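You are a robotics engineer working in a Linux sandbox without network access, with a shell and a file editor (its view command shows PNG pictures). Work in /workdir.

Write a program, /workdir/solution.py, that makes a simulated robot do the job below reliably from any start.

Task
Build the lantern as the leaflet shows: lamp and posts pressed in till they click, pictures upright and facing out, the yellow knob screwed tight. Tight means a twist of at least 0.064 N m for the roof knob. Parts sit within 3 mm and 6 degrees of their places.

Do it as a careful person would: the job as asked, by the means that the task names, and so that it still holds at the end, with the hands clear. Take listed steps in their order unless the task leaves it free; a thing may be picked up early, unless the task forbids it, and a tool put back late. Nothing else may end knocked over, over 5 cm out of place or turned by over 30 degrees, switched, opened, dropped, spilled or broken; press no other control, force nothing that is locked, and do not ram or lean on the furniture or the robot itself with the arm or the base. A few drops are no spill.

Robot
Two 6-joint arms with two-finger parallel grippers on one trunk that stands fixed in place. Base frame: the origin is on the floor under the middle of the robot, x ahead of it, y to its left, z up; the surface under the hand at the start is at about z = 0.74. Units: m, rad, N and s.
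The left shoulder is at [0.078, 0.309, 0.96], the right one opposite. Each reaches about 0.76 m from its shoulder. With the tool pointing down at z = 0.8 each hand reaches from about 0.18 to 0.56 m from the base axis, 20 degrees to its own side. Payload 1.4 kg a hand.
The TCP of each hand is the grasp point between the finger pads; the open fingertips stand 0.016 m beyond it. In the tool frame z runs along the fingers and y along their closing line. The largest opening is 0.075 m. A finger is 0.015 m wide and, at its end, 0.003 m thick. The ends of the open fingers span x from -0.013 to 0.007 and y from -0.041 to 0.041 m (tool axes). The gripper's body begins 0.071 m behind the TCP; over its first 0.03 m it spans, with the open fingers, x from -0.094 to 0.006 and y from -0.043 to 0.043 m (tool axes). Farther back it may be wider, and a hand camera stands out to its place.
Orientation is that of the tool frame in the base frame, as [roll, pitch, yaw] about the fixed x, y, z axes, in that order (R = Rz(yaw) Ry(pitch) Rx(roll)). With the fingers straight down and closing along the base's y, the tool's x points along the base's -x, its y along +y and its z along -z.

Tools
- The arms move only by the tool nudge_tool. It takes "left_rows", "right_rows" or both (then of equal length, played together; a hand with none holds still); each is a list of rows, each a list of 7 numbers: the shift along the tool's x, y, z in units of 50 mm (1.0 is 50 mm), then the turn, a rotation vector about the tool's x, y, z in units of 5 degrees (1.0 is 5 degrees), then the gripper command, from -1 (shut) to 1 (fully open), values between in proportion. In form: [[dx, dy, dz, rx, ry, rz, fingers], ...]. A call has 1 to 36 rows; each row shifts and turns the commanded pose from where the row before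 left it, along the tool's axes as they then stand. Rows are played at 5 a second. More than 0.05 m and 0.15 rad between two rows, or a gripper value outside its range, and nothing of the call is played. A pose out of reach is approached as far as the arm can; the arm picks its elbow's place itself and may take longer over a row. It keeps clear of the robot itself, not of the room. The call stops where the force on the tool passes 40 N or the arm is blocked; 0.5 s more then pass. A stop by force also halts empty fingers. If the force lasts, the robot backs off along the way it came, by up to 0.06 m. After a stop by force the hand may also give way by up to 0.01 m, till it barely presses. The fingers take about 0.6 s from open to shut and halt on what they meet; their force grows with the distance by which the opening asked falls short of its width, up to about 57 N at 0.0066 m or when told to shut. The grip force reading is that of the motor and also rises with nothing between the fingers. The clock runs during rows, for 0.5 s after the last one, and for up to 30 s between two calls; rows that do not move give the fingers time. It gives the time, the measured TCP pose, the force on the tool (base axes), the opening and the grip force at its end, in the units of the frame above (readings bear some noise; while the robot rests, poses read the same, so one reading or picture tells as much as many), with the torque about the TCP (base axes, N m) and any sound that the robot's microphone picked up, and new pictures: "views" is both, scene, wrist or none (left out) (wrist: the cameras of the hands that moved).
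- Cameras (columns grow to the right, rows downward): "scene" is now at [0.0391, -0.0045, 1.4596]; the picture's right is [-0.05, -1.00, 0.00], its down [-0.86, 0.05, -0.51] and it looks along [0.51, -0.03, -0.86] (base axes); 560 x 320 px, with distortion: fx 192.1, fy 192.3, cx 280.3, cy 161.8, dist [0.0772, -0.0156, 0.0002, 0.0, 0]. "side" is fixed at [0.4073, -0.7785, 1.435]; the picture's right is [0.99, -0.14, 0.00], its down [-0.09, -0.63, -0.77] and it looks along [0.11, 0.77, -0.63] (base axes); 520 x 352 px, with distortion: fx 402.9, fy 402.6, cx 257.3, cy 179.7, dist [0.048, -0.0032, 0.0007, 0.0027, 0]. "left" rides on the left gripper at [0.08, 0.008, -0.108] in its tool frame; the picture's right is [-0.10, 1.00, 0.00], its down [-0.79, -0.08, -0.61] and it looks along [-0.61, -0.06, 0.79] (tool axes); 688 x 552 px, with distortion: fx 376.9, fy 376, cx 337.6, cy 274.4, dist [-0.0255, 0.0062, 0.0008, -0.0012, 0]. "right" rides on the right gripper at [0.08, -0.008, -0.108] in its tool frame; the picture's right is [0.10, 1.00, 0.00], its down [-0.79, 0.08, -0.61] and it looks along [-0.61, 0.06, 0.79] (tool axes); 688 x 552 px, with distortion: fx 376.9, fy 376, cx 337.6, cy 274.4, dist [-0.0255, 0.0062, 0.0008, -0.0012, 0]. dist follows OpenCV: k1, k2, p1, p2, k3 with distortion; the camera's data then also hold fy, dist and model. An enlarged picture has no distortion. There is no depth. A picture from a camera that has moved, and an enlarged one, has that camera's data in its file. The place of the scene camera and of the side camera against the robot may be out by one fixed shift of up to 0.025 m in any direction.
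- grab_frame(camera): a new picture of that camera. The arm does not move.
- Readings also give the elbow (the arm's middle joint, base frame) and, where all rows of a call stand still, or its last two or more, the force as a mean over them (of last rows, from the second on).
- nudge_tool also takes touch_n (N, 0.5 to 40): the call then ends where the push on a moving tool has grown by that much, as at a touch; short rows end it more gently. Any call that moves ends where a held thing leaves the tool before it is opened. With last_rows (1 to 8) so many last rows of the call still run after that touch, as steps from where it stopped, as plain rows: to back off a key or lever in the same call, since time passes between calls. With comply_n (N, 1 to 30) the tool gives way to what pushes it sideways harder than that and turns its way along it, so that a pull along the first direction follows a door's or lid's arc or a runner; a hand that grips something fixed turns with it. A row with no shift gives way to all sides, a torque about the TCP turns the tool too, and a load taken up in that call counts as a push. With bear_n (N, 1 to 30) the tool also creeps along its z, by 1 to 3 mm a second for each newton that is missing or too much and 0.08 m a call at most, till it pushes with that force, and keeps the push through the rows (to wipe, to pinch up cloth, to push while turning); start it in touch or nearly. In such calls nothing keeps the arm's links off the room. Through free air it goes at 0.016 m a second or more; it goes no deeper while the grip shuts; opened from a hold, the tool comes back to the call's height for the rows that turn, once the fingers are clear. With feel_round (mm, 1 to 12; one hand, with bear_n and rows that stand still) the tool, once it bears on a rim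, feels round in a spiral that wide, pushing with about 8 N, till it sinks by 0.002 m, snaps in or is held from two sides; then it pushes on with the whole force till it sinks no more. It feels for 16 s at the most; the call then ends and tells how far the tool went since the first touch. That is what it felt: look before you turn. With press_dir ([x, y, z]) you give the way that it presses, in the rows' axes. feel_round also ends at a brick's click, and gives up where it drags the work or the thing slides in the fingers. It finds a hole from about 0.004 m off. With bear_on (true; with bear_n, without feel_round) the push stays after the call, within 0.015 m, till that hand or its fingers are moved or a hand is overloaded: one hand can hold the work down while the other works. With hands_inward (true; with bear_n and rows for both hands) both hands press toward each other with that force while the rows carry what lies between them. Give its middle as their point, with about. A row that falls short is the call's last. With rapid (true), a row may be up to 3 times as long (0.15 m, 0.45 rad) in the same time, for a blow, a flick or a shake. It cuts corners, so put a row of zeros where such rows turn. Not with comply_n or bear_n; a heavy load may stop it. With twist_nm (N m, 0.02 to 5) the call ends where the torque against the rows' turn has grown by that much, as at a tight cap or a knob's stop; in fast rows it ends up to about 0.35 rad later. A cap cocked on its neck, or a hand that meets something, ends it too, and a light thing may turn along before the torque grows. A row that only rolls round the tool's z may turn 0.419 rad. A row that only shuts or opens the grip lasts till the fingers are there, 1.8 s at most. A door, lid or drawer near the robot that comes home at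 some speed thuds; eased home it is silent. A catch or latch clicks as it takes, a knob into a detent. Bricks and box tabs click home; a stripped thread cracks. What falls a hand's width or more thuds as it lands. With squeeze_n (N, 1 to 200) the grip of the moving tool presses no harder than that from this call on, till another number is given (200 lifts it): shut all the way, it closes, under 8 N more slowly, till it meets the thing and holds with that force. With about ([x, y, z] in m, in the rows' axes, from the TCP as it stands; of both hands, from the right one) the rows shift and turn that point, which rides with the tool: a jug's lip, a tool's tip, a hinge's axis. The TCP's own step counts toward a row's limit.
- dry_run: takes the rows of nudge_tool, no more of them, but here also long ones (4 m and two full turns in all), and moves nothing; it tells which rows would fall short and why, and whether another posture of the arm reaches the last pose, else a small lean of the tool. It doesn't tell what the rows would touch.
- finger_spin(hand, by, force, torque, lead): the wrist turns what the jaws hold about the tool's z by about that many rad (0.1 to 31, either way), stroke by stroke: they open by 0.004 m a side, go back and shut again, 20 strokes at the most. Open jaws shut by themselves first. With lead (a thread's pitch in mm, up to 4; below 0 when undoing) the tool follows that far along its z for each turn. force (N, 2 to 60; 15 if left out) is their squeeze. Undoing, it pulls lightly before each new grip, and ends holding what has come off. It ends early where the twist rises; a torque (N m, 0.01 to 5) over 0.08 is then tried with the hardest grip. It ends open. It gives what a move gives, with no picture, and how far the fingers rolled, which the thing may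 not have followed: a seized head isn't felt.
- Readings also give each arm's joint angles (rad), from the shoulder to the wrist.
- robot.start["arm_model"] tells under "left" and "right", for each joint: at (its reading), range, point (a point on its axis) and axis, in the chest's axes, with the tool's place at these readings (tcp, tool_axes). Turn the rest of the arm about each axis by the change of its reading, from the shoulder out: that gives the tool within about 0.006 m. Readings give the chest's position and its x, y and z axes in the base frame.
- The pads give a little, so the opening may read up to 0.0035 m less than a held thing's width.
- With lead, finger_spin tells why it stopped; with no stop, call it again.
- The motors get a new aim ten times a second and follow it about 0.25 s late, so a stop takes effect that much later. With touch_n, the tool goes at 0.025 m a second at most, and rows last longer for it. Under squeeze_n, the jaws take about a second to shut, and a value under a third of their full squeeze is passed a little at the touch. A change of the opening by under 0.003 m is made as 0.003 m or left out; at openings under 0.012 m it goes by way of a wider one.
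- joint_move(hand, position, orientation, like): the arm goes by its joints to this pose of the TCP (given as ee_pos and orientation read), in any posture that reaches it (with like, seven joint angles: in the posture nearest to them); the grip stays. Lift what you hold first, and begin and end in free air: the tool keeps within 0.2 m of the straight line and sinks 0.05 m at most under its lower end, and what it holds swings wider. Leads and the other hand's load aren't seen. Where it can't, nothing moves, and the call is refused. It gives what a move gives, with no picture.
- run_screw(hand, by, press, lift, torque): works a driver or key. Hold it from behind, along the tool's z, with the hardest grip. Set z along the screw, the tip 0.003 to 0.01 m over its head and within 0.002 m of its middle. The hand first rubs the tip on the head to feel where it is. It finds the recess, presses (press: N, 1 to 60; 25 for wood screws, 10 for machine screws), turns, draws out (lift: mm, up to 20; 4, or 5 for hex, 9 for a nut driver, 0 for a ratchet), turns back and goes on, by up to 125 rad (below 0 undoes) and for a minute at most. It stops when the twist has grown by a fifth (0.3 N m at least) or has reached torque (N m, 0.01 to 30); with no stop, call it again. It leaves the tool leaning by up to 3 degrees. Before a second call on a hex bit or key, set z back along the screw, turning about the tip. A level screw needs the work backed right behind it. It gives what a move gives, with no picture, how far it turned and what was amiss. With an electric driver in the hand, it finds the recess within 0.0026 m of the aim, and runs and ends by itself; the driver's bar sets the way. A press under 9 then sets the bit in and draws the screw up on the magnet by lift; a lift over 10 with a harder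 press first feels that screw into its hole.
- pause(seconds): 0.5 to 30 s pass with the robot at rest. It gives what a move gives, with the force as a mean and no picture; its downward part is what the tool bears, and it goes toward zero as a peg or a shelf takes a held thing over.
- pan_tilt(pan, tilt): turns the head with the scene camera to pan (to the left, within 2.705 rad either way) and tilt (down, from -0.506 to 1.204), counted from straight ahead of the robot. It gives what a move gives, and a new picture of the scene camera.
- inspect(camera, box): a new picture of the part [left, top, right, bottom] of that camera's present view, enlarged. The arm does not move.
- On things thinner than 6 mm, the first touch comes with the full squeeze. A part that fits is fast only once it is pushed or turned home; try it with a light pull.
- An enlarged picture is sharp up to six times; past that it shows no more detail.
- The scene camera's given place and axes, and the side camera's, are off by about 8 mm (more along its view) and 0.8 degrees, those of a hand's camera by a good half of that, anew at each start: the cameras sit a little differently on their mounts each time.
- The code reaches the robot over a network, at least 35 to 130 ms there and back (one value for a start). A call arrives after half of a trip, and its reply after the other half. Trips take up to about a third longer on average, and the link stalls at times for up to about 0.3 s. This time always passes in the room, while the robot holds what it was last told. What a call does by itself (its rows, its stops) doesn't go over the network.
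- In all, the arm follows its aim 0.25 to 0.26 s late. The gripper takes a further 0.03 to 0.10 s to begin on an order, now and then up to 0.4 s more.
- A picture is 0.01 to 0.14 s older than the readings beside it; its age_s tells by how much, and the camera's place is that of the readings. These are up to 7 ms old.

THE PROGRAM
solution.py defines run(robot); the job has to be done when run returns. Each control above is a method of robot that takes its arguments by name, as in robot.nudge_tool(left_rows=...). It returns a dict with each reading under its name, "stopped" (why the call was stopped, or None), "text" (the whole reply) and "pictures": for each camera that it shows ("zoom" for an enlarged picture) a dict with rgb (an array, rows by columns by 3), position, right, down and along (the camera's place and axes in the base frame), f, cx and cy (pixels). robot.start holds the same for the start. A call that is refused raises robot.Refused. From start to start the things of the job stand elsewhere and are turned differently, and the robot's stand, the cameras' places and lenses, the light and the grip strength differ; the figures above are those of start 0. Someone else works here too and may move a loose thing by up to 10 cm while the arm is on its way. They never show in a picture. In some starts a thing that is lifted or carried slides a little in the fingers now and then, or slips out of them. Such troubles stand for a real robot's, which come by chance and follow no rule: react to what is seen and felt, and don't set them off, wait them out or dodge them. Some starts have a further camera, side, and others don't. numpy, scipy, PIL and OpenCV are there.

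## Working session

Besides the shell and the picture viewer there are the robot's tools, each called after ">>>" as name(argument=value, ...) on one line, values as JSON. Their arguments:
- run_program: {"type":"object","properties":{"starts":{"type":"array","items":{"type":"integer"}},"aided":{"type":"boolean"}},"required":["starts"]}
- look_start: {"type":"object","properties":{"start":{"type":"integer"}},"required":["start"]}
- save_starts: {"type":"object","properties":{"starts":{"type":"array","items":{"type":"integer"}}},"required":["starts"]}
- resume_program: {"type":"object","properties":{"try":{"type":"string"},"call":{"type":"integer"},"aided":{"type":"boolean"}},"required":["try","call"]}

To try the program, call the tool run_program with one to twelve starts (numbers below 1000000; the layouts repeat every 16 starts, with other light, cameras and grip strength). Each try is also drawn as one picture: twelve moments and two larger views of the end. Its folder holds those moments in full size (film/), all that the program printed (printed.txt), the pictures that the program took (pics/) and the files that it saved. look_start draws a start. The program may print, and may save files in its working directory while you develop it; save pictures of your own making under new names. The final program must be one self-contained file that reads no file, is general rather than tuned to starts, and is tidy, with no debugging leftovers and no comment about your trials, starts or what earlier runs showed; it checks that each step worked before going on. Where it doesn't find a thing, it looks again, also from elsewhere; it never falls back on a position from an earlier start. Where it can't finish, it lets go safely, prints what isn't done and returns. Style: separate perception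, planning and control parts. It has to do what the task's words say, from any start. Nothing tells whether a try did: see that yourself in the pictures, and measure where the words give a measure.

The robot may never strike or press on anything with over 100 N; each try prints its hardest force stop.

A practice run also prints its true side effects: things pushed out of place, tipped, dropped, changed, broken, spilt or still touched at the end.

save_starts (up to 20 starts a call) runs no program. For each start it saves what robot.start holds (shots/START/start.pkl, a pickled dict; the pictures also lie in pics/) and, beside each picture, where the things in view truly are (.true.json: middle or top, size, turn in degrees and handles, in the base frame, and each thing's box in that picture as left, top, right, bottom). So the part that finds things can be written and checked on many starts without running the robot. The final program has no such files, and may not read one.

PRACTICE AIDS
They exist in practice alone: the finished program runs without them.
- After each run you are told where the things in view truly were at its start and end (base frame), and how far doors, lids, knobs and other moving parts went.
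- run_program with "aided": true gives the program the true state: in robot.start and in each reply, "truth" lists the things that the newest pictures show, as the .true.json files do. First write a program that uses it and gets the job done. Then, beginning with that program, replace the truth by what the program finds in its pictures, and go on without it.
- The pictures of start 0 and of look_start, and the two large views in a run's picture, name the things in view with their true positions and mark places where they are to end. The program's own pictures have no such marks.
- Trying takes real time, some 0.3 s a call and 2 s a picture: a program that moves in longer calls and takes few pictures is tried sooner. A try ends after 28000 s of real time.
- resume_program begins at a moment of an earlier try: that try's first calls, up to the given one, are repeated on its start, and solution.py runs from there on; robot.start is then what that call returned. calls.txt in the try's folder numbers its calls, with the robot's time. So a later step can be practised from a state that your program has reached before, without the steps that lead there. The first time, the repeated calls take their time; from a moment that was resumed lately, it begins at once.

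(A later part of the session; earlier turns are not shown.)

```bash
cd /workdir && cat src/i_task.py
```

```text
# ---------------------------------------------------------------- the job

class Builder:
    """Carries out the leaflet's steps, checking each before the next."""

    def __init__(self, robot):
        self.robot = robot
        self.world = World(robot.start)
        self.eyes = Eyes(robot, self.world)
        self.planner = Planner(self.world)
        self.arms = {hand: Arm(robot, self.world, hand) for hand in self.world.hands.values()}

    # ---- getting to know the table

    def survey(self):
        world, eyes = self.world, self.eyes
        for arm in self.arms.values():
            arm.take_over(self.robot.pause(seconds=0.5))
            arm.withdraw()
        view = eyes.mount_head()
        for thing in (world.leaflet, world.roof, world.base):
            eyes.find(view, thing)
        eyes.find_racked(view, world.post_rack, world.posts)
        eyes.find_racked(view, world.panel_rack, world.panels)
        eyes.find_pictures(world.panels)
        for thing in (world.stand, world.lamp, world.knob):
            eyes.find(view, thing)
        eyes.map_table(view)

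    def calibrate(self):
        """Learns each arm's errors by looking at the large parts from unlike postures."""
        world = self.world
        for hand, arm in self.arms.items():
            mounted = self.eyes.mount_wrist(arm.side)
            marks = sorted((world.base, world.roof), key=lambda thing: norm(thing.middle - hand.chain.foot))
            visited = []
            for margin in (60, 45, 35, 30):
                mark = marks[0] if len(visited) % 2 else world.base
                postures = self.planner.viewpoints(hand, mark.middle, margin * MM)
                if postures:
                    visited.append(max(postures, key=lambda q: min([norm(q - old) for old in visited],
                                                                   default=-norm(q - hand.q))))
                    arm.travel(visited[-1], 0.8 * margin * MM)
                    mounted = mounted or self.eyes.mount_wrist(arm.side)
                    view = self.eyes.picture(arm.side)
                    for thing in [mark] + [other for other in marks if other is not mark]:
                        self.eyes.measure(view, thing)
            arm.park()

    def park(self, but=None):
        for arm in self.arms.values():
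            if arm is not but:
                arm.park()

    def locate(self, thing):
        """Makes sure of where a loose thing is, and searches for it if it is not there."""
        if thing.known and self.eyes.look('scene', [thing])[0] is not False:
            return
        thing.known = False
        self.park()
        if not self.eyes.find(self.eyes.picture('scene'), thing):
            self.search(thing)

    def search(self, thing):
        """Looks with the hands' cameras, first where the head's camera can't see."""
        world, eyes = self.world, self.eyes
        spots = SPOTS[::2, ::2][world.elbow_room[::2, ::2] > 0] + EZ * 15 * MM
        reach = np.min([np.linalg.norm((spots - hand.chain.foot)[:, :2], axis=1) for hand in self.arms], axis=0)
        spots = spots[(reach < 0.62) & np.all([flat_distance(spots, other) > 0 for other in world.known()], axis=0)]
        chance = np.where(eyes.in_sight('scene', world.cameras['scene'].T, spots, 15 * MM)[1], 0.03, 1.0)
        nearness = np.exp(-((spots[:, None] - spots) ** 2).sum(-1) / 0.08 ** 2)
        for _ in range(8):
            focus = (nearness @ chance).argmax()
            hand = self.planner.nearest_hand(spots[focus])
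            mount = world.cameras[hand.side].local
            sights = [(q, eyes.in_sight(hand.side, hand.forward(q) @ mount, spots, 15 * MM)[1])
                      for q in self.planner.viewpoints(hand, spots[focus], 25 * MM)]
            if sights:
                q, seen = max(sights, key=lambda sight: (chance * nearness[focus] ** 0.3)[sight[1]].sum())
                self.park(but=self.arms[hand])
                self.arms[hand].open(WIDEST)
                self.arms[hand].travel(q, 20 * MM)
                if eyes.find(eyes.picture(hand.side), thing):
                    return
                chance[seen] *= 0.1
            chance *= 1 - 0.5 * nearness[focus]
        raise Setback('the %s is nowhere to be seen' % thing.kind.name)

    # ---- handling parts

    def pick(self, arm, thing, grasp):
        """Takes hold of a part, aiming by a close look at it."""
        hand = arm.hand
        relative = inv(footing(thing.T)) @ grasp.tool
        self.park(but=arm)
        arm.open(grasp.width + grasp.gape)
        arm.travel(arm.posture(raised(grasp.tool, APPROACH)))
        for height in (APPROACH, 0.0):
            if self.eyes.look(arm.side, [thing])[0] is False and height:
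                thing.known = thing.parent is not None
                raise Setback('the %s is not where it was' % thing.kind.name)
            if height:
                arm.settle(raised(footing(thing.T) @ relative, APPROACH - 10 * MM), 2.5 * MM)
                arm.line(raised(footing(thing.T) @ relative, 10 * MM), pace=0.3)
            arm.settle(footing(thing.T) @ relative, 1.3 * MM)
        width = arm.close()
        say('  closed', width)
        if not -5 < width - grasp.width < 2:
            self.let_go(arm, max(grasp.width - width, 0) + grasp.gape)
            thing.known = thing.parent is not None
            raise Setback('the grip on the %s failed' % thing.kind.name)
        thing.attach(hand)
        thing.local = squared_up(thing.kind, thing.local)
        thing.loosen(spread((0.4, 1, 0.4), (2, 1, 2)), hand.T)

    def let_go(self, arm, gape):
        arm.relax()
        arm.open(arm.hand.width / MM + gape)
        if thing := self.world.held_by(arm.hand):
            thing.attach(None)
        arm.rise(APPROACH)

    def sight(self, camera, things):
        """Measures things; one that is not just where it is expected is looked for round about."""
        seen = self.eyes.look(camera, things)
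        for k, thing in enumerate(things):
            if seen[k] is False and not thing.fitted:
                thing.loosen(spread(4, 4), pose(thing.middle))
                seen[k] = self.eyes.look(camera, [thing], 20 * MM)[0]
        return seen

    def check_hold(self, arm, thing):
        """Measures how a part sits in the fingers."""
        thing.loosen(spread(0.1, 0.3), arm.hand.T)
        self.sight(arm.side, [thing])
        say('  width', arm.hand.width / MM, twist(thing.local)[:3] / MM)

    def put_down(self, arm, thing, goal, underneath=None):
        """Sets a held part on the table, or the part that hangs underneath it."""
        arm.travel(arm.posture(raised(setting(thing.kind, goal, thing.local), 25 * MM)))
        self.check_hold(arm, thing)
        tool = setting(thing.kind, goal, thing.local)
        arm.settle(raised(tool, 8 * MM), 3 * MM)
        arm.sink((arm.hand.T - tool)[2, 3] + 2 * MM, PAD)
        self.let_go(arm, 14)
        if underneath:
            underneath.attach(None)
            thing.attach(underneath)
        resting = underneath or thing
        resting.loosen(spread(2, 4 if underneath else 10), pose(resting.middle))
        resting.rest()
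        resting.known = self.eyes.look(arm.side, [resting])[0] is not False

    def fetch(self, thing, goals, rise=0.0):
        """Picks a part up so that it can go to one of goals(), turning it on the table first if need be."""
        for _ in range(4):
            if thing.parent is None:
                self.locate(thing)
            move = self.planner.next_move(thing, goals(), rise)
            arm = self.arms[move.hand]
            self.pick(arm, thing, move.grasp)
            arm.rise(APPROACH)
            self.check_hold(arm, thing)
            if move.final:
                return arm, move.goal
            self.put_down(arm, thing, move.goal)
        raise Setback('the %s does not come to hand' % thing.kind.name)

    # ---- fitting parts

    def watch(self, arm, fitting):
        """Measures a held part against its seat."""
        part, target = fitting.part, fitting.target
        guides = [post for post in self.world.posts
                  if part.kind is PANEL and norm((post.local - fitting.seat)[:3, 3]) < 1.2 * CORNER * MM]
        part.loosen(spread(0.1, 0.3), arm.hand.T)
        seen = self.sight(arm.side, [part, target, *guides])
        if not any(seen[1:]):
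            self.sight('scene', [target, part])
        say('  watch', twist(fitting.miss()) / spread(1, 1), 'aside %.1f' % (fitting.aside() / MM), np.sqrt(np.diag(self.world.belief.covariance(part.frame(target)))) / spread(1, 1))

    def insert(self, arm, fitting):
        """Lines a held part up over its seat and starts it in."""
        part, hover = fitting.part, fitting.entry + 3 * MM
        arm.travel(arm.posture(fitting.tool(fitting.entry + HOVER)))
        self.watch(arm, fitting)
        for _ in range(6):
            for _ in range(5):
                arm.settle(fitting.tool(hover), 0.7 * MM, fitting.foot())
                self.watch(arm, fitting)
                if fitting.aside() < 1.0 * MM:
                    break
            gone = arm.sink(fitting.height() - fitting.entry + 4 * MM, fitting.foot())
            say('  sunk %.1f' % (gone / MM))
            for force in (3, 5):
                if fitting.height() > fitting.entry - 6 * MM:
                    arm.push(force, fitting.foot())
            fitting.target.loosen(spread((0.5, 0.5, 0), (0, 0, 0.5)), fitting.target.T)
            part.loosen(spread(0.3, 1), arm.hand.T)
            arm.hand.loosen()
            self.watch(arm, fitting)
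            if fitting.entered():
                return
            arm.relax()
            arm.rise(10 * MM)
            arm.hand.loosen()
            self.watch(arm, fitting)
        raise Setback('the %s does not go in' % part.kind.name)

    def engage(self, part, target, seats):
        """Ends with the part started in one of the target's seats and a hand holding it from above."""
        fitting = Fitting(part, target, seats, part.T)
        if not fitting.entered():
            self.locate(self.world.base)
            arm, goal = self.fetch(part, lambda: [target.T @ seat for seat in seats], fitting.entry)
            fitting = Fitting(part, target, seats, goal)
            self.insert(arm, fitting)
        if part.parent in self.arms and tilt_of(part.local) < 145 * DEG:
            self.leave(self.arms[part.parent], fitting)
        if part.parent not in self.arms:
            move = self.planner.next_move(part, [part.T])
            self.pick(self.arms[move.hand], part, move.grasp)
        return self.arms[part.parent], fitting

    def leave(self, arm, fitting):
        """Lets go of a part in its seat and measures where it has stayed."""
        part, base = fitting.part, self.world.base
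        height = max(fitting.height(), 0)
        self.let_go(arm, 12)
        part.put(Frame(raised(fitting.seat, height)), fitting.target)
        part.loosen(spread(1.5, 2), part.T)
        base.loosen(spread((1, 1, 0), (0, 0, 1)), base.T)
        arm.hand.loosen()
        seen = self.sight(arm.side, [fitting.target, part])
        say('  left', seen, twist(fitting.miss()) / spread(1, 1))

    def plug(self, part, seats):
        """Presses the lamp or a post into a hole of the base till it clicks."""
        clicks = sum(arm.clicks for arm in self.arms.values())
        arm, fitting = self.engage(part, self.world.base, seats)
        for force in (6, 12, 17, 22, 26, 30, 34):
            if sum(arm.clicks for arm in self.arms.values()) == clicks:
                arm.push(force, fitting.foot())
        arm.relax()
        self.leave(arm, fitting)
        part.fitted = True

    def slide_in(self, part, seats):
        """Lowers a panel down its grooves, or the roof over the posts."""
        arm, fitting = self.engage(part, self.world.base, seats)
        for _ in range(6):
            if fitting.height() < 8 * MM:
                break
            arm.line(fitting.tool(max(fitting.height() - 45 * MM, 0)), pace=0.15, free=False)
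            self.watch(arm, fitting)
        for force in (3, 5):
            arm.push(force, fitting.foot())
        self.leave(arm, fitting)
        part.fitted = True

    # ---- the leaflet's steps

    def fit_lamp(self):
        self.planner.choose_site()
        self.plug(self.world.lamp, QUARTERS)

    def clear_site(self):
        for thing in (self.world.roof, self.world.knob):
            if thing.known and flat_distance(self.planner.site, thing) < SITE_RADIUS:
                arm, goal = self.fetch(thing, lambda: self.planner.resting_places(thing))
                self.put_down(arm, thing, goal)

    def carry_base(self):
        base, lamp = self.world.base, self.world.lamp
        goals = [pose(self.planner.site) @ turn(EZ * (yaw_of(base.T) + yaw * DEG)) @ BASE.rests[0] @ lamp.local
                 for yaw in (0, -20, 20)]
        move = self.planner.next_move(lamp, goals)
        arm = self.arms[move.hand]
        self.pick(arm, lamp, move.grasp)
        base.attach(lamp)
        base.loosen(spread(1.5, 2), base.T)
        arm.rise(25 * MM)
        self.eyes.look(arm.side, [base, lamp])
        say('  base under lamp', twist(base.local) / spread(1, 1))
        self.put_down(arm, lamp, pose(self.planner.site, rot(EZ * yaw_of(move.goal))) @ BASE.rests[0], base)

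    def fit_post(self, k):
        self.plug(self.world.posts[k], vacant(POST_SEATS, self.world.posts))

    def fit_panel(self):
        panels = self.world.panels
        panel = min((panel for panel in panels if not panel.fitted), key=lambda panel: panel.middle[0])
        self.slide_in(panel, vacant(PANEL_SEATS, panels))

    def fit_roof(self):
        self.slide_in(self.world.roof, ROOF_SEATS)

    def stand_knob(self):
        knob = self.world.knob
        arm, goal = self.fetch(knob, lambda: self.planner.resting_places(knob, np.eye(4)))
        self.put_down(arm, knob, goal)

    def fit_knob(self):
        arm, fitting = self.engage(self.world.knob, self.world.roof, KNOB_SEATS)

    def steps(self):
        return ([('looking over the table', self.survey), ('checking the arms', self.calibrate),
                 ('the lamp', self.fit_lamp), ('room to build', self.clear_site), ('the base', self.carry_base)]
                + [('post %d' % (k + 1), partial(self.fit_post, k)) for k in range(4)]
                + [('panel %d' % (k + 1), self.fit_panel) for k in range(4)]
                + [('the roof', self.fit_roof), ('standing the knob up', self.stand_knob), ('the knob', self.fit_knob)])


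def run(robot):
    builder = Builder(robot)
    for name, step in builder.steps():
        step()
```

```bash
cd /workdir && cat src/a_geom.py src/a_kin.py src/b_shapes.py src/c_parts.py
```

```text
"""Builds the picture lantern: lamp, posts, panels, roof and knob, in the leaflet's order."""
from contextlib import suppress
from dataclasses import dataclass, replace
from functools import lru_cache, partial
from itertools import product

import cv2
import numpy as np
from scipy.spatial import ConvexHull
from scipy.spatial.transform import Rotation

EX, EY, EZ = np.eye(3)
DEG = np.pi / 180
MM = 1e-3


# ---------------------------------------------------------------- geometry

def unit(v):
    v = np.asarray(v, float)
    return v / np.maximum(np.linalg.norm(v, axis=-1, keepdims=True), 1e-12)


def norm(v):
    return float(np.linalg.norm(v))


def wrap(angle, period=2 * np.pi):
    return (angle + period / 2) % period - period / 2


def rot(vector):
    return cv2.Rodrigues(np.asarray(vector, float))[0]


def rotvec(R):
    return Rotation.from_matrix(R[:3, :3]).as_rotvec()


def pose(p=(0, 0, 0), R=None):
    T = np.eye(4)
    T[:3, 3] = p
    if R is not None:
        T[:3, :3] = R[:3, :3]
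    return T


def turn(vector):
    return pose(R=rot(vector))


def inv(T):
    return pose(-T[:3, :3].T @ T[:3, 3], T[:3, :3].T)


def apply(T, points):
    return np.asarray(points, float) @ T[:3, :3].T + T[:3, 3]


def twist(T):
    """Shift and rotation vector of a pose, as six numbers."""
    return np.r_[T[:3, 3], rotvec(T)]


def untwist(x):
    return pose(x[:3], rot(x[3:]))


def raised(T, height):
    return pose(EZ * height) @ T


def adjoint(T):
    A = np.kron(np.eye(2), T[:3, :3])
    A[:3, 3:] = cross(T[:3, 3], T[:3, :3])
    return A


def spread(mm, degrees):
    """Standard deviations of a twist; each argument is one number or one for each axis."""
    return np.r_[np.ones(3) * mm * MM, np.ones(3) * degrees * DEG]


def blend(A, B, s):
    return A @ untwist(s * twist(inv(A) @ B))


def yaw_of(T):
    return float(np.arctan2(T[1, 0], T[0, 0]))


def tilt_of(T):
    return float(np.arccos(np.clip(T[2, 2], -1, 1)))


def cross(a, b):
    return np.array([a[1] * b[2] - a[2] * b[1], a[2] * b[0] - a[0] * b[2], a[0] * b[1] - a[1] * b[0]])


def angle_about(axis, a, b):
    """The turn about the axis that takes direction a to direction b."""
    return float(np.arctan2(axis @ cross(a, b), a @ b - (a @ axis) * (b @ axis)))


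class Chain:
    """Kinematics of one arm: a turning foot, three parallel hinges and a two-joint wrist."""

    def __init__(self, model, chest):
        live = [k for k, (low, high) in enumerate(model['range']) if high > low]
        self.at, self.range = np.array(model['at'])[live], np.array(model['range'])[live]
        self.point = apply(chest, np.array(model['point'])[live])
        self.axis = unit(np.array(model['axis'])[live]) @ chest[:3, :3].T
        self.tool = chest @ pose(model['tcp'], Rotation.from_matrix(np.array(model['tool_axes']).T).as_matrix())
        self.wrist = self.point[5] + self.axis[5] * ((self.point[4] - self.point[5]) @ self.axis[5])
        self.wrist_in_tool = apply(inv(self.tool), self.wrist)
        self.roll_in_tool = self.tool[:3, :3].T @ self.axis[5]
        self.upper, self.fore = self.point[2] - self.point[1], self.point[3] - self.point[2]
        self.foot = self.point[0]

    def links(self, q):
        """Tool pose, joint points and joint axes at these angles."""
        R, p, points, axes = np.eye(3), np.zeros(3), [], []
        for point, axis, angle in zip(self.point, self.axis, q - self.at):
            points.append(R @ point + p)
            axes.append(R @ axis)
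            R = R @ rot(axis * angle)
            p = points[-1] - R @ point
        return pose(p, R) @ self.tool, np.array(points), np.array(axes)

    def forward(self, q):
        return self.links(q)[0]

    def jacobian(self, q, point=None):
        T, points, axes = self.links(q)
        lever = (T[:3, 3] if point is None else point) - points
        return np.vstack([cross(axes.T, lever.T), axes.T])

    def inverse(self, T):
        """Joint angles with the elbow up, or None beyond the arm's length."""
        wrist, roll = apply(T, self.wrist_in_tool), T[:3, :3] @ self.roll_in_tool
        swing = angle_about(self.axis[0], self.wrist - self.foot, wrist - self.foot)
        R = rot(self.axis[0] * swing)
        hinge = R @ self.axis[1]
        bend = unit(cross(hinge, roll)) * np.sign(cross(self.axis[1], self.axis[5]) @ self.axis[4])
        pitch = angle_about(hinge, R @ self.axis[4], bend)
        hand = rot(hinge * pitch) @ R
        span = wrist - hand @ (self.wrist - self.point[3]) - self.foot - R @ (self.point[1] - self.foot)
        a, b, c = norm(self.upper), norm(self.fore), norm(span)
        if not abs(a - b) < c < a + b:
            return None
        upper = rot(-hinge * np.arccos((a * a + c * c - b * b) / (2 * a * c))) @ span * a / c
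        lift = angle_about(hinge, R @ self.upper, upper)
        fore = angle_about(hinge, R @ self.fore, span - upper)
        side = angle_about(bend, hand @ self.axis[5], roll)
        spin = angle_about(roll, rot(bend * side) @ hand @ self.tool[:3, 0], T[:3, 0])
        middle = self.range.mean(1)
        return middle + wrap(self.at + [swing, lift, fore - lift, pitch - fore, side, spin] - middle)

    def room(self, q):
        """Least angle by which a joint is short of its end, or the elbow of being stretched."""
        crook = q[2] - self.at[2] + angle_about(self.axis[1], self.upper, self.fore)
        return float(min((q - self.range[:, 0]).min(), (self.range[:, 1] - q).min(), 0.6 * (crook - 0.25)))


# ---------------------------------------------------------------- shapes

def block(x, y, z):
    """Corners of a box in mm; a single number is a width about zero."""
    spans = [(-v / 2, v / 2) if np.isscalar(v) else v for v in (x, y, z)]
    return [(a, b, c) for a in spans[0] for b in spans[1] for c in spans[2]]


def rounded(corners, radius):
    """Points of a box with rounded edges."""
    signs = np.sign(corners - np.mean(corners, axis=0))
    return np.vstack([corners + signs * radius * (unit(way) - 1) for way in product((0, 1), repeat=3) if any(way)])


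def lathe(profile, sides=48):
    """Points of a turned body in mm, from (radius, height) pairs."""
    angles = np.arange(sides) * 2 * np.pi / sides
    return [(r * np.cos(a), r * np.sin(a), z) for r, z in profile for a in angles]


class Solid:
    """A convex body of one paint, with its faces and edges."""

    def __init__(self, corners_mm, paint=None):
        self.corners = np.array(corners_mm, float) * MM
        self.paint = paint
        hull = ConvexHull(self.corners)
        self.planes = np.unique(hull.equations.round(7), axis=0)
        self.triangles = self.corners[hull.simplices]
        self.middle = self.corners.mean(0)
        self.radius = np.linalg.norm(self.corners - self.middle, axis=1).max()
        self.edges = []
        normals = hull.equations[:, :3]
        for i, others in enumerate(hull.neighbors):
            for k, j in enumerate(others):
                if i < j and normals[i] @ normals[j] < 1 - 1e-7:
                    a, b = self.corners[np.delete(hull.simplices[i], k)]
                    self.edges.append((a, b, normals[i], normals[j]))

    def distance(self, points):
        """Signed distance to the nearest face's plane: below zero inside."""
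        return (points @ self.planes[:, :3].T + self.planes[:, 3]).max(-1)

    def hides(self, eye, points, grow):
        """Which of the points lie behind this body as seen from the eye."""
        a = self.planes[:, :3] @ eye + self.planes[:, 3] - grow
        b = points @ self.planes[:, :3].T + self.planes[:, 3] - grow
        t = a / np.where(abs(a - b) < 1e-12, 1e-12, a - b)
        enter = np.where(a > 0, np.where(b > 0, 2.0, t), 0.0).max(1)
        leave = np.where((a <= 0) & (b > 0), t, 1.0).min(1)
        return enter < leave


class Shape:
    """Convex bodies and square holes, with sample points along their edges."""

    def __init__(self, solids, holes=(), spacing=2 * MM, roughness=0.15 * MM, crease=55 * DEG):
        self.solids, self.roughness = solids, roughness
        self.corners = np.vstack([s.corners for s in solids])
        self.middle = (self.corners.min(0) + self.corners.max(0)) / 2
        self.radius = np.linalg.norm(self.corners - self.middle, axis=1).max()
        edges = [e + (s.paint,) for s in solids if s.paint for e in s.edges]
        for x, y, z, width in holes:
            for n in (EX, EY, -EX, -EY):
                middle = (np.array([x, y, z]) - n * width / 2) * MM
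                half = np.cross(EZ, n) * width / 2 * MM
                edges.append((middle - half, middle + half, EZ, n, 'hole'))
        samples, paints = [], []
        for a, b, n1, n2, paint in edges:
            length = norm(b - a)
            count = max(int(length / spacing), min(4, int(length / (1.3 * MM))), 1)
            if length < 2.6 * MM:
                count = 1
            for s in (np.arange(count) + 1) / (count + 1):
                samples.append((a + s * (b - a), unit(b - a), n1, n2))
                paints.append(paint)
        samples = np.array(samples).reshape(-1, 4, 3)
        self.points, self.tangents, self.first, self.second = samples.transpose(1, 0, 2)
        self.paints = np.array(paints)
        self.sharp = (self.first * self.second).sum(1) < np.cos(crease)

    def skin(self, spacing):
        """Points spread over the surface, corners included."""
        points = [self.corners]
        for solid in self.solids:
            for triangle in solid.triangles:
                n = int(np.ptp(triangle, axis=0).max() / spacing) + 1
                points.append(np.array([(i, j, n - i - j) for i in range(n + 1) for j in range(n + 1 - i)])
                              @ triangle / n)
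        points = np.vstack(points)
        first = np.unique((points / spacing).round(), axis=0, return_index=True)[1]
        return np.unique(np.vstack([self.corners, points[first]]), axis=0)

    def distance(self, points):
        return np.min([solid.distance(points) for solid in self.solids], axis=0)

    def hides(self, T, points, grow):
        """Which points (camera frame) this shape covers when it stands at T."""
        back = inv(T)
        eye, local = back[:3, 3], apply(back, points)
        hidden = np.zeros(len(points), bool)
        rays = unit(local - eye)
        for solid in self.solids:
            miss = np.linalg.norm(np.cross(rays, solid.middle - eye), axis=1)
            near = ~hidden & (miss < solid.radius + 2 * abs(grow))
            if near.any():
                hidden[near] = solid.hides(eye, local[near], grow)
        return hidden

    def visible_edges(self, T):
        """Indices of the samples in sight at T, and which lie on the outline."""
        sight = unit(inv(T)[:3, 3] - self.points)
        a, b = (self.first * sight).sum(1), (self.second * sight).sum(1)
        hole = self.paints == 'hole'
        outline = np.where(hole, a > 0, a * b < 0)
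        crease = self.sharp & (np.minimum(a, b) > 0.03)
        index = np.flatnonzero(outline | crease)
        lifted = self.points[index] + 0.05 * MM * unit(self.first + self.second)[index]
        index = index[~self.hides(T, apply(T, lifted), -0.02 * MM)]
        return index, outline[index]


# ---------------------------------------------------------------- the kit and the hand (mm)

TABLE = 0.74
CORNER = 42
POST_HEIGHT = 92
SKIRT = 8
BOSS = 54
QUARTERS = [turn(EZ * k * 90 * DEG) for k in range(4)]


def at(x, y, z):
    return pose(np.array([x, y, z]) * MM)


def lying(height, middle, slope=0):
    return at(0, 0, height) @ turn(EY * (90 + slope) * DEG) @ at(0, 0, -middle)


def moved(corners, shift=(0, 0, 0), mirror=(1, 1, 1)):
    return (np.array(corners) + shift) * mirror


@dataclass(eq=False)
class Kind:
    """What all things of one sort have in common."""
    name: str
    shape: Shape
    bulk: list              # convex bodies to keep clear of
    rests: list             # the ways it lies on the table
    sides: int = 1          # turns about its z that leave it looking the same
    slots: tuple = ()       # where it holds other things
    width: float = 0        # across the grip
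    floor: float = 0        # how far down its z the fingers reach
    bite: float = 0         # how far below its axis they reach while it lies
    depth: float = 0        # how far it goes into its seat
    tilt: float = 0         # the handiest tilt of the hand, in degrees
    weight: float = 0       # in N, where it is enough to bend the arm
    ends: tuple = ()        # for a grip along its axis: both faces' z, and how far past the axis the fingers reach

    def __post_init__(self):
        self.paint = self.shape.solids[0].paint
        self.bulk = Shape([Solid(corners) for corners in self.bulk])
        self.skin = self.bulk.skin(7 * MM)
        self.feet = self.bulk.corners[self.bulk.corners[:, 2] == self.bulk.corners[:, 2].min()]


def post_shape():
    top = POST_HEIGHT
    ribs = [moved(block((1.85, 8), (1.85, 8), (0, top - 3)) + block((3.35, 8), (3.35, 8), (0, top)), mirror=(a, b, 1))
            for a in (-1, 1) for b in (-1, 1)]
    core = block(8.3, 8.3, (0, top - 3)) + block(6.1, 6.1, (0, top))
    peg = block(10, 10, (-10.7, 0)) + block(7.4, 7.4, (-12, 0))
    return Shape([Solid(corners, 'red') for corners in ribs + [core, peg]])


def roof_shape():
    walls = [moved(wall, mirror=(a, a, 1)) for a in (-1, 1)
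             for wall in (block((51.8, 55.5), 111, (0, SKIRT)), block(111, (51.8, 55.5), (0, SKIRT)))]
    teal = [block(130.8, 130.8, (SKIRT, 10.5)), block(26, 26, (38, BOSS))] + walls
    return Shape([Solid(corners, 'teal') for corners in teal] + [Solid(corners) for corners in ROOF_SLOPES]
                 + [Solid(lathe([(4, BOSS), (4, 63.2), (3, 65)], 24), 'grey')], spacing=3 * MM)


def rack_shape(plate, bar, height, holes=()):
    return Shape([Solid(block(*plate, (0, 3)), 'grey'), Solid(block(*bar, (3, height)), 'grey')], holes, 4 * MM)


ROOF_SLOPES = [block(a, a, (9, low)) + block(b, b, (9, high))
               for a, low, b, high in ((129, 10.4, 90, 15), (90, 15, 58, 24), (58, 24, 26, 38))]
SHEET = block((0, 3), 420, (0, 1)) + block((148, 151), 420, (264, 265))

BASE = Kind('base', Shape([Solid(block(111.6, 111.6, (-14, 0)), 'brown'),
                           Solid(rounded(block(121.8, 121.8, (-24.2, -13.8)), 2.2), 'brown')],
                          [(0, 0, 0, 12.7)] + [(a * CORNER, b * CORNER, 0, 10.7) for a in (-1, 1) for b in (-1, 1)],
                          4 * MM),
            [block(112, 112, (-26, 0)) + block(122, 122, (-26, -14))], [at(0, 0, 26)], 4, weight=4.5)
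LAMP = Kind('lamp', Shape([Solid(lathe([(18.2, 0), (19, 0.8), (19, 17.2), (18.2, 18)]), 'pale'),
                           Solid(block(12, 12, (-7.8, 0)) + block(9.6, 9.6, (-9, 0)), 'black'),
                           Solid(lathe([(7.5, 18), (8, 26), (5.5, 35), (1, 43)], 12))]),
            [lathe([(19, 0), (19, 18)], 12), block(12, 12, (-9, 42))], [lying(18.2, 9)], 4,
            width=38, floor=3.5, bite=8, depth=9, ends=(0, 18, -10.5))
POST = Kind('post', post_shape(), [block(16, 16, (0, POST_HEIGHT)), block(10, 10, (-12, 0))], [lying(8, 40)], 4,
            width=16, floor=68, bite=4, depth=12, tilt=-20)
PANEL = Kind('panel', Shape([Solid(block(75, 3, (0, 90)), 'pale')]), [block(75, 3, (0, 90))],
             [at(0, 45, 1.5) @ turn(EX * 90 * DEG)], 2, width=3, floor=60, depth=POST_HEIGHT, tilt=-10)
ROOF = Kind('roof', roof_shape(), ROOF_SLOPES + [block(132, 132, (SKIRT, 11)), block(112, 112, (0, SKIRT)),
                                                 block(26, 26, (38, BOSS)), block(8, 8, (BOSS, 65))], [np.eye(4)], 4,
            width=26, floor=41, depth=SKIRT, tilt=-20, weight=1.5)
KNOB = Kind('knob', Shape([Solid(lathe([(12.9, 0), (12.9, 13.8), (5.5, 18.5)]), 'yellow'),
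                           Solid(lathe([(5, 18.5), (8.35, 22.5), (8.35, 26.4), (0.95, 35.3)]), 'yellow')],
                          roughness=0.4 * MM, crease=33 * DEG),
            [lathe([(13, 0), (13, 13), (8, 26), (1, 34)], 12)], [lying(12.3, 12), np.eye(4)], 12,
            width=25.4, floor=3, bite=7.5, depth=11, ends=(0, 34, 6))
POST_RACK = Kind('post rack', rack_shape((42, 208), (28, 184), 18), [block(42, 208, (0, 18))], [np.eye(4)], 2,
                 [at(0, y, 18) for y in (-75, -25, 25, 75)])
PANEL_RACK = Kind('panel rack', rack_shape((90, 228), (76, 204), 17), [block(90, 228, (0, 18))], [np.eye(4)], 2,
                  [at(x, y, 4) @ QUARTERS[1] for x in (-30, 30) for y in (-55, 55)])
STAND = Kind('stand', rack_shape((40, 56), (26, 26), 13, [(0, 0, 13, 13.2)]),
             [block(40, 56, (0, 6)), block(26, 26, (0, 13))], [np.eye(4)], 2, [at(0, 0, 13)])
LEAFLET = Kind('leaflet', Shape([Solid(SHEET, 'pale')], spacing=10 * MM), [SHEET + block((0, 195), 420, (0, 1))],
               [at(-75, 0, 0)])


@lru_cache(None)
def filled(rack, part):
    """A rack with a part in each slot, as one thing to look for."""
    parts = [Solid(apply(slot, part.bulk.solids[0].corners) / MM, part.paint) for slot in rack.slots]
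    shape = Shape(parts + rack.shape.solids, spacing=4 * MM)
    return Kind(rack.name, shape, [shape.corners / MM], rack.rests, rack.sides)


# Sections of a finger: z, x of its sloping edge, y of its inner and outer face.
FINGER_SECTIONS = [(14.1, -4.3, -0.1, 2.8), (2.1, -17.5, 0.3, 4.8), (-12.9, -29.7, 0.9, 7.5),
                   (-23.9, -38.5, 1.4, 12.1), (-33.9, -46.7, 1.7, 16.2), (-41.9, -57.7, 2.1, 19.6),
                   (-50, -94, 2, 24), (-64, -94, 2, 26)]
FINGER_END = np.array([(6.5, 0, 15), (-4.5, 0, 15)]) * MM
PAD = np.array([-2, 0, 4]) * MM
PALM = Shape([Solid(block((-94, 10), 100, (-85, -57))), Solid(moved(lathe([(34, -200), (34, -85)], 10), (-44, 0, 0)))])
CAMERA_MOUNT = Shape([Solid(moved(block(28, 44, 28), (86, 0, -116))), Solid(block((-14, 80), 30, (-142, -124)))])
LINKS = [Shape([Solid(lathe([(radius, -radius), (radius, length + radius)], 10))])
         for radius, length in ((50, 264), (45, 252), (40, 84))]


@lru_cache(None)
def fingers(opening):
    """Both fingers at an opening given in mm."""
    solids = []
    for side in (-1, 1):
        rings = [[(x, side * (opening / 2 + y), z) for x in (back, 6.6) for y in (inner, outer)]
                 for z, back, inner, outer in FINGER_SECTIONS]
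        solids += [Solid(a + b, 'dark' if b[0][2] > -45 else None) for a, b in zip(rings, rings[1:])]
    for solid in solids:
        solid.edges = [e for e in solid.edges if e[0][2] != e[1][2] or e[0][2] > 14 * MM]
    return Shape(solids, spacing=1.5 * MM)


@lru_cache(None)
def hand_skin(opening):
    return np.vstack([fingers(opening).skin(9 * MM), PALM.skin(16 * MM), CAMERA_MOUNT.skin(14 * MM)])
```

```bash
cd /workdir && cat src/d_vision.py src/e_world.py
```

```text
# ---------------------------------------------------------------- perception: pictures

def ramp(v, zero, one):
    return np.clip((v - zero) / (one - zero), 0, 1)


def likeness(rgb, paint):
    """How much each colour looks like the paint, from 0 to 1."""
    r, g, b = (rgb[..., k] + 1.5 for k in range(3))
    if paint == 'red':
        plain = ramp(g / r - 0.6 * np.clip((b - g) / r + 0.1, 0, 0.4), 0.48, 0.36)
        shiny = ramp(g / r, 0.78, 0.68) * ramp((g - b) / np.maximum(r - b, 1), 0.28, 0.15)
        return np.maximum(plain, 0.3 * shiny) * ramp(r, 10, 22) * ramp(b / r, 1.1, 0.9)
    if paint in ('brown', 'hole'):
        plain = ramp(g / r, 0.74, 0.66) * ramp(b / g, 0.35, 0.5)
        shiny = ramp(g / r, 0.94, 0.88) * ramp(b / g, 0.62, 0.7) * ramp(r, 205, 175)
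        return np.maximum(plain, 0.3 * shiny) * ramp(g / r, 0.38, 0.48) * ramp(b / g, 1.05, 0.92)
    if paint == 'yellow':
        return ramp(b / g, 0.52, 0.38) * ramp(g / r, 0.55, 0.66) * ramp(g / r, 1.1, 0.98)
    if paint == 'teal':
        return ramp(r / g, 0.8, 0.55) * ramp(b / g, 0.55, 0.7) * ramp(b / g, 1.3, 1.15)
    if paint == 'wood':
        return ramp(b / r, 0.68, 0.62) * ramp(b / r, 0.3, 0.38) * ramp(g / r, 0.6, 0.68) * ramp(r, 60, 90)
    if paint == 'pale':
        return ramp(b / r, 0.64, 0.76) * ramp(r, 70, 100)
    if paint == 'grey':
        return ramp(b / r, 0.72, 0.88) * ramp(b / r, 1.45, 1.3) * ramp(r, 30, 50)
    if paint == 'dark':
        return ramp(r, 115, 85) * ramp(b / r, 0.48, 0.6) * ramp(g / r, 0.66, 0.74) * ramp(g / r, 1.7, 1.4)
    return ramp(np.maximum(r, g), 150, 50)


class View:
    """A picture without distortion, and its camera's pose as read."""

    def __init__(self, camera, picture):
        self.camera = camera
        rgb = np.asarray(picture['rgb'], np.uint8)
        self.f, self.centre = picture['f'], np.array([picture['cx'], picture['cy']]) - 0.5
        self.size = np.array(rgb.shape[1::-1])
        if 'dist' in picture:
            lens, ideal = ([[self.f, 0, self.centre[0]], [0, fy, self.centre[1]], [0, 0, 1]]
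                           for fy in (picture['fy'], self.f))
            maps = cv2.initUndistortRectifyMap(np.array(lens), np.array(picture['dist'], float), None,
                                               np.array(ideal), rgb.shape[1::-1], cv2.CV_32FC1)
            rgb = cv2.remap(rgb, *maps, cv2.INTER_CUBIC, borderMode=cv2.BORDER_REPLICATE)
        self.rgb = rgb
        axes = np.array([picture['right'], picture['down'], picture['along']]).T
        self.pose = pose(picture['position'], Rotation.from_matrix(axes).as_matrix())
        self.blurs = {}

    def blurred(self, sigma):
        key = round(np.log2(sigma) * 2) / 2
        if key not in self.blurs:
            self.blurs[key] = cv2.GaussianBlur(self.rgb.astype(np.float32), (0, 0), 2 ** key)
        return self.blurs[key]

    def project(self, points):
        points = np.asarray(points)
        return self.f * points[..., :2] / np.maximum(points[..., 2:], 1e-3) + self.centre

    def rays(self, pixels):
        flat = (np.asarray(pixels, float) - self.centre) / self.f
        return np.concatenate([flat, np.ones_like(flat[..., :1])], -1)

    def holds(self, pixels, margin=3):
        return ((pixels > margin) & (pixels < self.size - 1 - margin)).all(-1)

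    def colours(self, pixels, sigma=0.7):
        at = np.asarray(pixels, np.float32).reshape(len(pixels), -1, 2)
        values = cv2.remap(self.blurred(sigma), at[..., 0], at[..., 1], cv2.INTER_LINEAR,
                           borderMode=cv2.BORDER_REPLICATE)
        return values.reshape(np.shape(pixels)[:-1] + (3,))


# ---------------------------------------------------------------- perception: fitting shapes to edges

class EdgeMatch:
    """A shape's visible edge samples, each paired with an edge in the picture."""

    def __init__(self, view, shape, T, reach, covers=(), fine=False):
        index, outline = shape.visible_edges(T)
        points = apply(T, shape.points[index])
        keep = view.holds(view.project(points)) & (points[:, 2] > 0.02) & (outline | fine)
        for other, place, grow in covers:
            keep[keep] = ~other.hides(place, points[keep], grow)
        index, outline, points = index[keep], outline[keep], points[keep]
        self.view, self.local, self.outline = view, shape.points[index], outline
        self.paints = shape.paints[index]
        self.weight = np.zeros(len(index))
        self.normal = self.found = np.zeros((len(index), 2))
        if len(index):
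            pixels = view.project(points)
            along = unit(view.project(points + 1e-4 * shape.tangents[index] @ T[:3, :3].T) - pixels)
            outward = (shape.first + shape.second)[index]
            outward = np.where((self.paints == 'hole')[:, None], shape.second[index], outward)
            outward = view.project(points + 1e-4 * outward @ T[:3, :3].T) - pixels
            normal = along[:, ::-1] * (1, -1)
            self.normal = normal * np.where((normal * outward).sum(1) < 0, -1, 1)[:, None]
            self.found = pixels + self.normal * (self.search(pixels, along, reach, fine)[:, None] if reach else 0)

    def search(self, pixels, along, reach, fine):
        """Offset of the likeliest colour step along each normal; sets the weights."""
        step = max(1.0, reach / 12)
        half = int(np.ceil(reach / step)) + 3
        offsets = np.arange(-half, half + 1) * step
        line = pixels[:, None] + offsets[None, :, None] * self.normal[:, None]
        colour = sum(self.view.colours(line + s * step * along[:, None], 0.7 * step) for s in (-1.5, 0, 1.5)) / 3
        slope = np.linalg.norm(colour[:, 2:] - colour[:, :-2], axis=2)
        before, here, after = slope[:, 1:-3], slope[:, 2:-2], slope[:, 3:-1]
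        inner, outer = colour[:, 1:-5], colour[:, 5:-1]
        score = np.zeros_like(here)
        for paint in set(self.paints):
            rows = self.paints == paint
            a, b = likeness(inner[rows], paint), likeness(outer[rows], paint)
            if paint == 'hole':
                score[rows] = (0.3 + 0.7 * a) * ramp(outer[rows][..., 0] / (inner[rows][..., 0] + 1), 0.85, 0.6)
            elif paint == 'black':
                darker = ramp(inner[rows][..., 0] / (outer[rows][..., 0] + 1), 0.92, 0.75)
                score[rows] = ramp(a, 0, 0.3) * darker * self.outline[rows, None]
            else:
                alike = 0.3 if fine or paint == 'pale' else 0.0
                score[rows] = np.where(self.outline[rows, None], a * (1 - (1 - alike) * b), 0.6 * np.sqrt(a * b))
        score *= ramp(here, 2.5, 12) * here / (here + 8) * ((here >= before) & (here > after))
        best = (score * np.exp(-0.7 * (offsets[3:-3] / reach) ** 2)).argmax(1)
        pick = np.arange(len(best)), best
        self.weight = np.where(score[pick] > 0.06, score[pick], 0) * np.where(self.paints == 'hole', 3, 1)
        bend = np.minimum(before[pick] - 2 * here[pick] + after[pick], -1e-6)
        return offsets[3:-3][best] + step * np.clip(0.5 * (before[pick] - after[pick]) / bend, -0.5, 0.5)

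    def errors(self, T):
        """Distances in pixels from the found edges, and their slopes for a twist of the shape."""
        points = apply(T, self.local)
        error = ((self.view.project(points) - self.found) * self.normal).sum(1)
        depth = points[:, 2:]
        g = np.c_[self.normal, -(self.normal * points[:, :2] / depth).sum(1)] * self.view.f / depth @ T[:3, :3]
        return error, np.c_[g, np.cross(self.local, g)]


class Fit:
    """Pose of a shape in a camera's frame, refined from a guess with the given covariance."""

    def __init__(self, view, shape, guess, covariance, reach, covers=(), start=None):
        prior = np.linalg.inv(covariance)
        T = guess if start is None else start
        grain = max(1.0, shape.roughness * view.f / apply(T, shape.middle)[2])
        reaches = [max(reach / grain, 3.0)]
        while reaches[-1] > 3.0:
            reaches.append(max(3.0, reaches[-1] * 0.6))
        for radius in np.array(reaches + [2.0]) * grain:
            match = EdgeMatch(view, shape, T, radius, covers, fine=radius < 5 * grain)
            for scale in np.array([1.0, 0.7, 0.45, 0.3]) * radius:
                error, J = match.errors(T)
                weight = match.weight / (1 + (error / scale) ** 2) ** 2 / max(grain, radius / 3) ** 2
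                pull = J.T @ (weight * error) + prior @ twist(inv(guess) @ T)
                T = T @ untwist(-np.linalg.solve((J.T * weight) @ J + prior, pull))
        error, J = match.errors(T)
        # Blur and rounded edges shift a whole outline in or out, so that much is left open.
        swell = weight * match.outline
        slack = 1 / (swell.sum() + 1 / (0.3 + 0.06 * MM * view.f / T[2, 3]) ** 2)
        self.information = (J.T * weight) @ J - np.outer(J.T @ swell, J.T @ swell) * slack
        self.slope = J.T @ (weight * error) - J.T @ swell * (swell @ error) * slack
        self.pose, self.match = T, match
        self.agree = (match.weight > 0) & (abs(error) < 1.2 * grain)
        self.count = int(self.agree.sum())
        rim = match.outline & ~shape.hides(T, 2 * apply(T, match.local), -0.1 * MM)
        self.share = self.agree[rim].sum() / max(1, rim.sum())
        self.merit = self.share * (match.outline.sum() / max(1, shape.visible_edges(T)[1].sum())) ** 0.4


def in_line(shape, T, other, place, slack):
    """Whether two shapes can overlap as the camera sees them."""
    a, b = apply(T, shape.middle), apply(place, other.middle)
    if norm(b) < 1.2 * other.radius:
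        return True
    return norm(unit(a) - unit(b)) < 1.2 * ((shape.radius + slack) / norm(a) + other.radius / norm(b))


def slide(view, shape, guesses, reach, covers=()):
    """The best of the guesses after sliding each across the picture by up to reach pixels."""
    size = shape.radius / guesses[0][2, 3] * view.f
    step = float(np.clip(min(reach / 14, size / 12), 1, 8))
    colour = cv2.resize(view.rgb.astype(np.float32), None, fx=1 / step, fy=1 / step, interpolation=cv2.INTER_AREA)
    n = int(np.ceil(reach / step))
    maps = {}
    for paint in set(shape.paints):
        value = likeness(colour, paint)
        if paint == 'hole':
            value = 2.5 * np.clip(colour[..., 0], 20, 70) / 50
        maps[paint] = np.pad(cv2.GaussianBlur(value.astype(np.float32), (0, 0), 0.8), n + 3, 'edge')
    dy, dx = np.mgrid[-n:n + 1, -n:n + 1]
    best = (-1.0, guesses[0])
    whole = shape.visible_edges(guesses[0])[1].sum()
    for T in guesses:
        match = EdgeMatch(view, shape, T, 0, covers)
        pixels = (match.found + 0.5) / step - 0.5
        score = np.zeros(dx.shape, np.float32)
        for sign in (1, -1):
            for (x, y), paint in zip((pixels - sign * 1.5 * match.normal + 3).round().astype(int), match.paints):
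                score += sign * maps[paint][y:y + 2 * n + 1, x:x + 2 * n + 1]
        score *= np.exp(-0.25 * (dx * dx + dy * dy) / n ** 2) / (len(pixels) + 0.5 * whole)
        k = np.unravel_index(score.argmax(), score.shape)
        if score[k] > best[0]:
            depth = apply(T, shape.middle)[2]
            best = (float(score[k]), pose(np.array([dx[k], dy[k], 0]) * step * depth / view.f) @ T)
    return best


# ---------------------------------------------------------------- perception: where everything is

UNKNOWNS = 180
SPOTS = np.array([[(x / 100, y / 100, TABLE) for y in range(-75, 76)] for x in range(12, 81)])


class Frame:
    """A pose, and how a small twist of it depends on the unknowns."""

    def __init__(self, T, J=None):
        self.T, self.J = T, np.zeros((6, UNKNOWNS)) if J is None else J

    def __matmul__(self, other):
        other = other if isinstance(other, Frame) else Frame(other)
        return Frame(self.T @ other.T, adjoint(inv(other.T)) @ self.J + other.J)

    def inverse(self):
        return Frame(inv(self.T), -adjoint(self.T) @ self.J)


class Belief:
    """One Kalman filter over the poses of all things and the errors of the arms and cameras."""

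    def __init__(self):
        self.P = np.zeros((UNKNOWNS, UNKNOWNS))
        self.owners = []

    def enrol(self, owner, sigma):
        first = self.owners[-1].index.stop if self.owners else 0
        owner.index = slice(first, first + len(sigma))
        self.owners.append(owner)
        self.loosen(owner.index, np.diag(sigma))

    def loosen(self, index, root):
        self.P[index, index] += root @ root.T

    def rewrite(self, index, J):
        """Makes some unknowns a linear function of all."""
        self.P[index] = J @ self.P
        self.P[:, index] = self.P @ J.T

    def covariance(self, frame):
        return frame.J @ self.P @ frame.J.T

    def surprise(self, H, residual, noise):
        return float(residual @ np.linalg.solve(H @ self.P @ H.T + noise, residual))

    def update(self, H, residual, noise):
        gain = np.linalg.solve(H @ self.P @ H.T + noise, H @ self.P).T
        keep = np.eye(UNKNOWNS) - gain @ H
        self.P = keep @ self.P @ keep.T + gain @ noise @ gain.T
        for owner in self.owners:
            owner.correct(gain[owner.index] @ residual)

    def pin(self, frame, target, sigma):
        """Takes in that a frame is known to stand at the target."""
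        self.update(frame.J, twist(inv(frame.T) @ target), np.diag(sigma ** 2))


class Body:
    """Something rigid that stands in the room or rides on a parent."""

    def __init__(self, belief, local, sigma, parent=None, kind=None):
        self.belief, self.local, self.parent, self.kind = belief, local, parent, kind
        self.known = self.fitted = False
        belief.enrol(self, sigma)

    def correct(self, step):
        self.local = self.local @ untwist(step)

    @property
    def T(self):
        return self.local if self.parent is None else self.parent.T @ self.local

    @property
    def middle(self):
        return apply(self.T, self.kind.shape.middle)

    def frame(self, seen_from=None):
        frame = Frame(self.local, np.eye(UNKNOWNS)[self.index])
        frame = frame if self.parent is None else self.parent.frame() @ frame
        return frame if seen_from is None else seen_from.frame().inverse() @ frame

    def put(self, frame, parent=None):
        self.local, self.parent = frame.T, parent
        self.belief.rewrite(self.index, frame.J)

    def attach(self, parent):
        self.put(self.frame(parent), parent)

    def loosen(self, sigma, axes):
        """Allows that it has moved by about sigma along and about the given axes."""
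        self.belief.loosen(self.index, adjoint(inv(self.T) @ axes) * sigma)

    def rides_on(self, other):
        return self.parent is other or isinstance(self.parent, Body) and self.parent.rides_on(other)

    def rest(self):
        """Takes in that it lies on the table in the nearest of its ways."""
        T = self.T
        way = min(self.kind.rests, key=lambda way: abs(tilt_of(way) - tilt_of(T)))
        on_side = tilt_of(way) > 0.2
        heading = T[:3, 2] if on_side else T[:3, 0]
        level = turn(EZ * angle_about(EZ, way[:3, 2 if on_side else 0], heading))
        pivot = apply(inv(way), way[2, 3] * EZ)
        grip = pose(pivot, rot(cross(EZ, T[:3, :3].T @ (level @ way)[:3, 2])).T @ T[:3, :3].T @ level[:3, :3])
        target = pose([*apply(T, pivot)[:2], TABLE + way[2, 3]], level)
        sigma = spread((500, 500, 0.5), (90, 2, 90)) if on_side else spread((500, 500, 0.2), (0.15, 0.15, 90))
        self.belief.pin(self.frame() @ grip, target, sigma)


class Hand:
    """Where a hand truly is, given its motors' angles: zero errors, sag, play and a wandering rest."""

    OFFSET = np.array([20, 25, 25, 45, 35, 45]) * 1e-3
    SAG = np.array([0, 30, 40, 80, 80, 50]) * 1e-3
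    PLAY = np.array([2.5, 1, 1, 3, 4, 4]) * 1e-3
    WANDER = np.array([1, 1, 1.5, 3, 3, 3]) * 1e-3

    def __init__(self, belief, side, chain):
        self.belief, self.side, self.chain = belief, side, chain
        self.foot = Body(belief, pose(chain.foot), spread(6, 1.2))
        self.errors = np.zeros((4, 6))
        belief.enrol(self, np.r_[self.OFFSET, self.SAG, self.PLAY, self.WANDER])
        self.q, self.way, self.width = chain.at, np.zeros(6), 0.075
        self.T = self.forward(self.q)

    def correct(self, step):
        self.errors += step.reshape(4, 6)
        self.T = self.forward(self.q)

    def causes(self, q):
        T, points, axes = self.chain.links(q)
        levers = cross(axes.T, (apply(T, (-0.044, 0, -0.1)) - points).T)[2]
        return np.array([np.ones(6), levers, self.way, np.ones(6)])

    def bend(self, q):
        return (self.causes(q) * self.errors).sum(0)

    def stance(self):
        return self.foot.T @ pose(-self.chain.foot)

    def forward(self, q):
        return self.stance() @ self.chain.forward(q + self.bend(q))

    def inverse(self, T):
        """Motor angles that truly put the tool at T, or None."""
        q = self.chain.inverse(inv(self.stance()) @ T)
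        return None if q is None else q - self.bend(q - self.errors[0])

    def jacobian(self, point):
        """How a point of the tool truly moves, and how the tool turns, with each joint."""
        q = self.q + self.bend(self.q)
        return np.kron(np.eye(2), self.foot.T[:3, :3]) @ self.chain.jacobian(q, apply(self.chain.forward(q), point))

    def frame(self):
        causes = self.causes(self.q)
        q = self.q + self.bend(self.q)
        T = self.chain.forward(q)
        slopes = np.kron(np.eye(2), T[:3, :3].T) @ self.chain.jacobian(q)
        J = np.zeros((6, UNKNOWNS))
        J[:, self.index] = np.tile(slopes, 4) * causes.ravel()
        return self.foot.frame() @ Frame(pose(-self.chain.foot) @ T, J)

    @property
    def wander(self):
        return slice(self.index.stop - 6, self.index.stop)

    def loosen(self):
        """Allows that pressing on something has bent the arm."""
        self.belief.loosen(self.wander, np.diag(2 * self.WANDER))

    def arrive(self, q, way, width):
        travel = abs(q - self.q).max()
        change = (travel / 0.4 + 0.01) * (travel > 0.0015) + 0.15 * abs(way - self.way) ** 2
        keep = np.exp(-change)
        self.belief.rewrite(self.wander, np.eye(UNKNOWNS)[self.wander] * keep[:, None])
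        self.belief.loosen(self.wander, np.diag(self.WANDER * np.sqrt(1 - keep ** 2)))
        self.q, self.way, self.width = q, way, width
        self.T = self.forward(q)

    def limbs(self, q):
        """Poses of the tool and of the arm's three long links."""
        T, points, axes = self.chain.links(q + self.errors[0] + self.errors[3])
        along = unit(np.diff(points[1:5], axis=0))
        links = [pose(p, np.array([cross(axes[1], z), axes[1], z]).T) for p, z in zip(points[1:4], along)]
        return self.forward(q), [self.stance() @ link for link in links]

    def pieces(self, q):
        T, links = self.limbs(q)
        return [(fingers(round(self.width / MM)), T), (PALM, T), (CAMERA_MOUNT, T)] + list(zip(LINKS, links))


class World:
    """The hands, the cameras and the things of the job."""

    def __init__(self, start):
        self.belief = Belief()
        chest = pose(start['chest position'], np.array(start['chest axes']).T)
        self.hands = {side: Hand(self.belief, side, Chain(start['arm_model'][side], chest))
                      for side in ('left', 'right')}
        self.cameras = {}
        self.elbow_room = np.zeros(SPOTS.shape[:2])
        self.things = []
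        self.leaflet, self.base, self.roof, self.post_rack, self.panel_rack, self.stand, self.lamp, self.knob = map(
            self.add, (LEAFLET, BASE, ROOF, POST_RACK, PANEL_RACK, STAND, LAMP, KNOB))
        self.posts = [self.add(POST) for _ in range(4)]
        self.panels = [self.add(PANEL) for _ in range(4)]

    def add(self, kind):
        self.things.append(Body(self.belief, np.eye(4), np.zeros(6), kind=kind))
        return self.things[-1]

    def known(self):
        return [thing for thing in self.things if thing.known and getattr(thing.parent, 'known', True)]

    def held_by(self, hand):
        return next((thing for thing in self.things if thing.parent is hand), None)

    def with_riders(self, carrier):
        return [thing for thing in self.known() if thing is carrier or thing.rides_on(carrier)]
```

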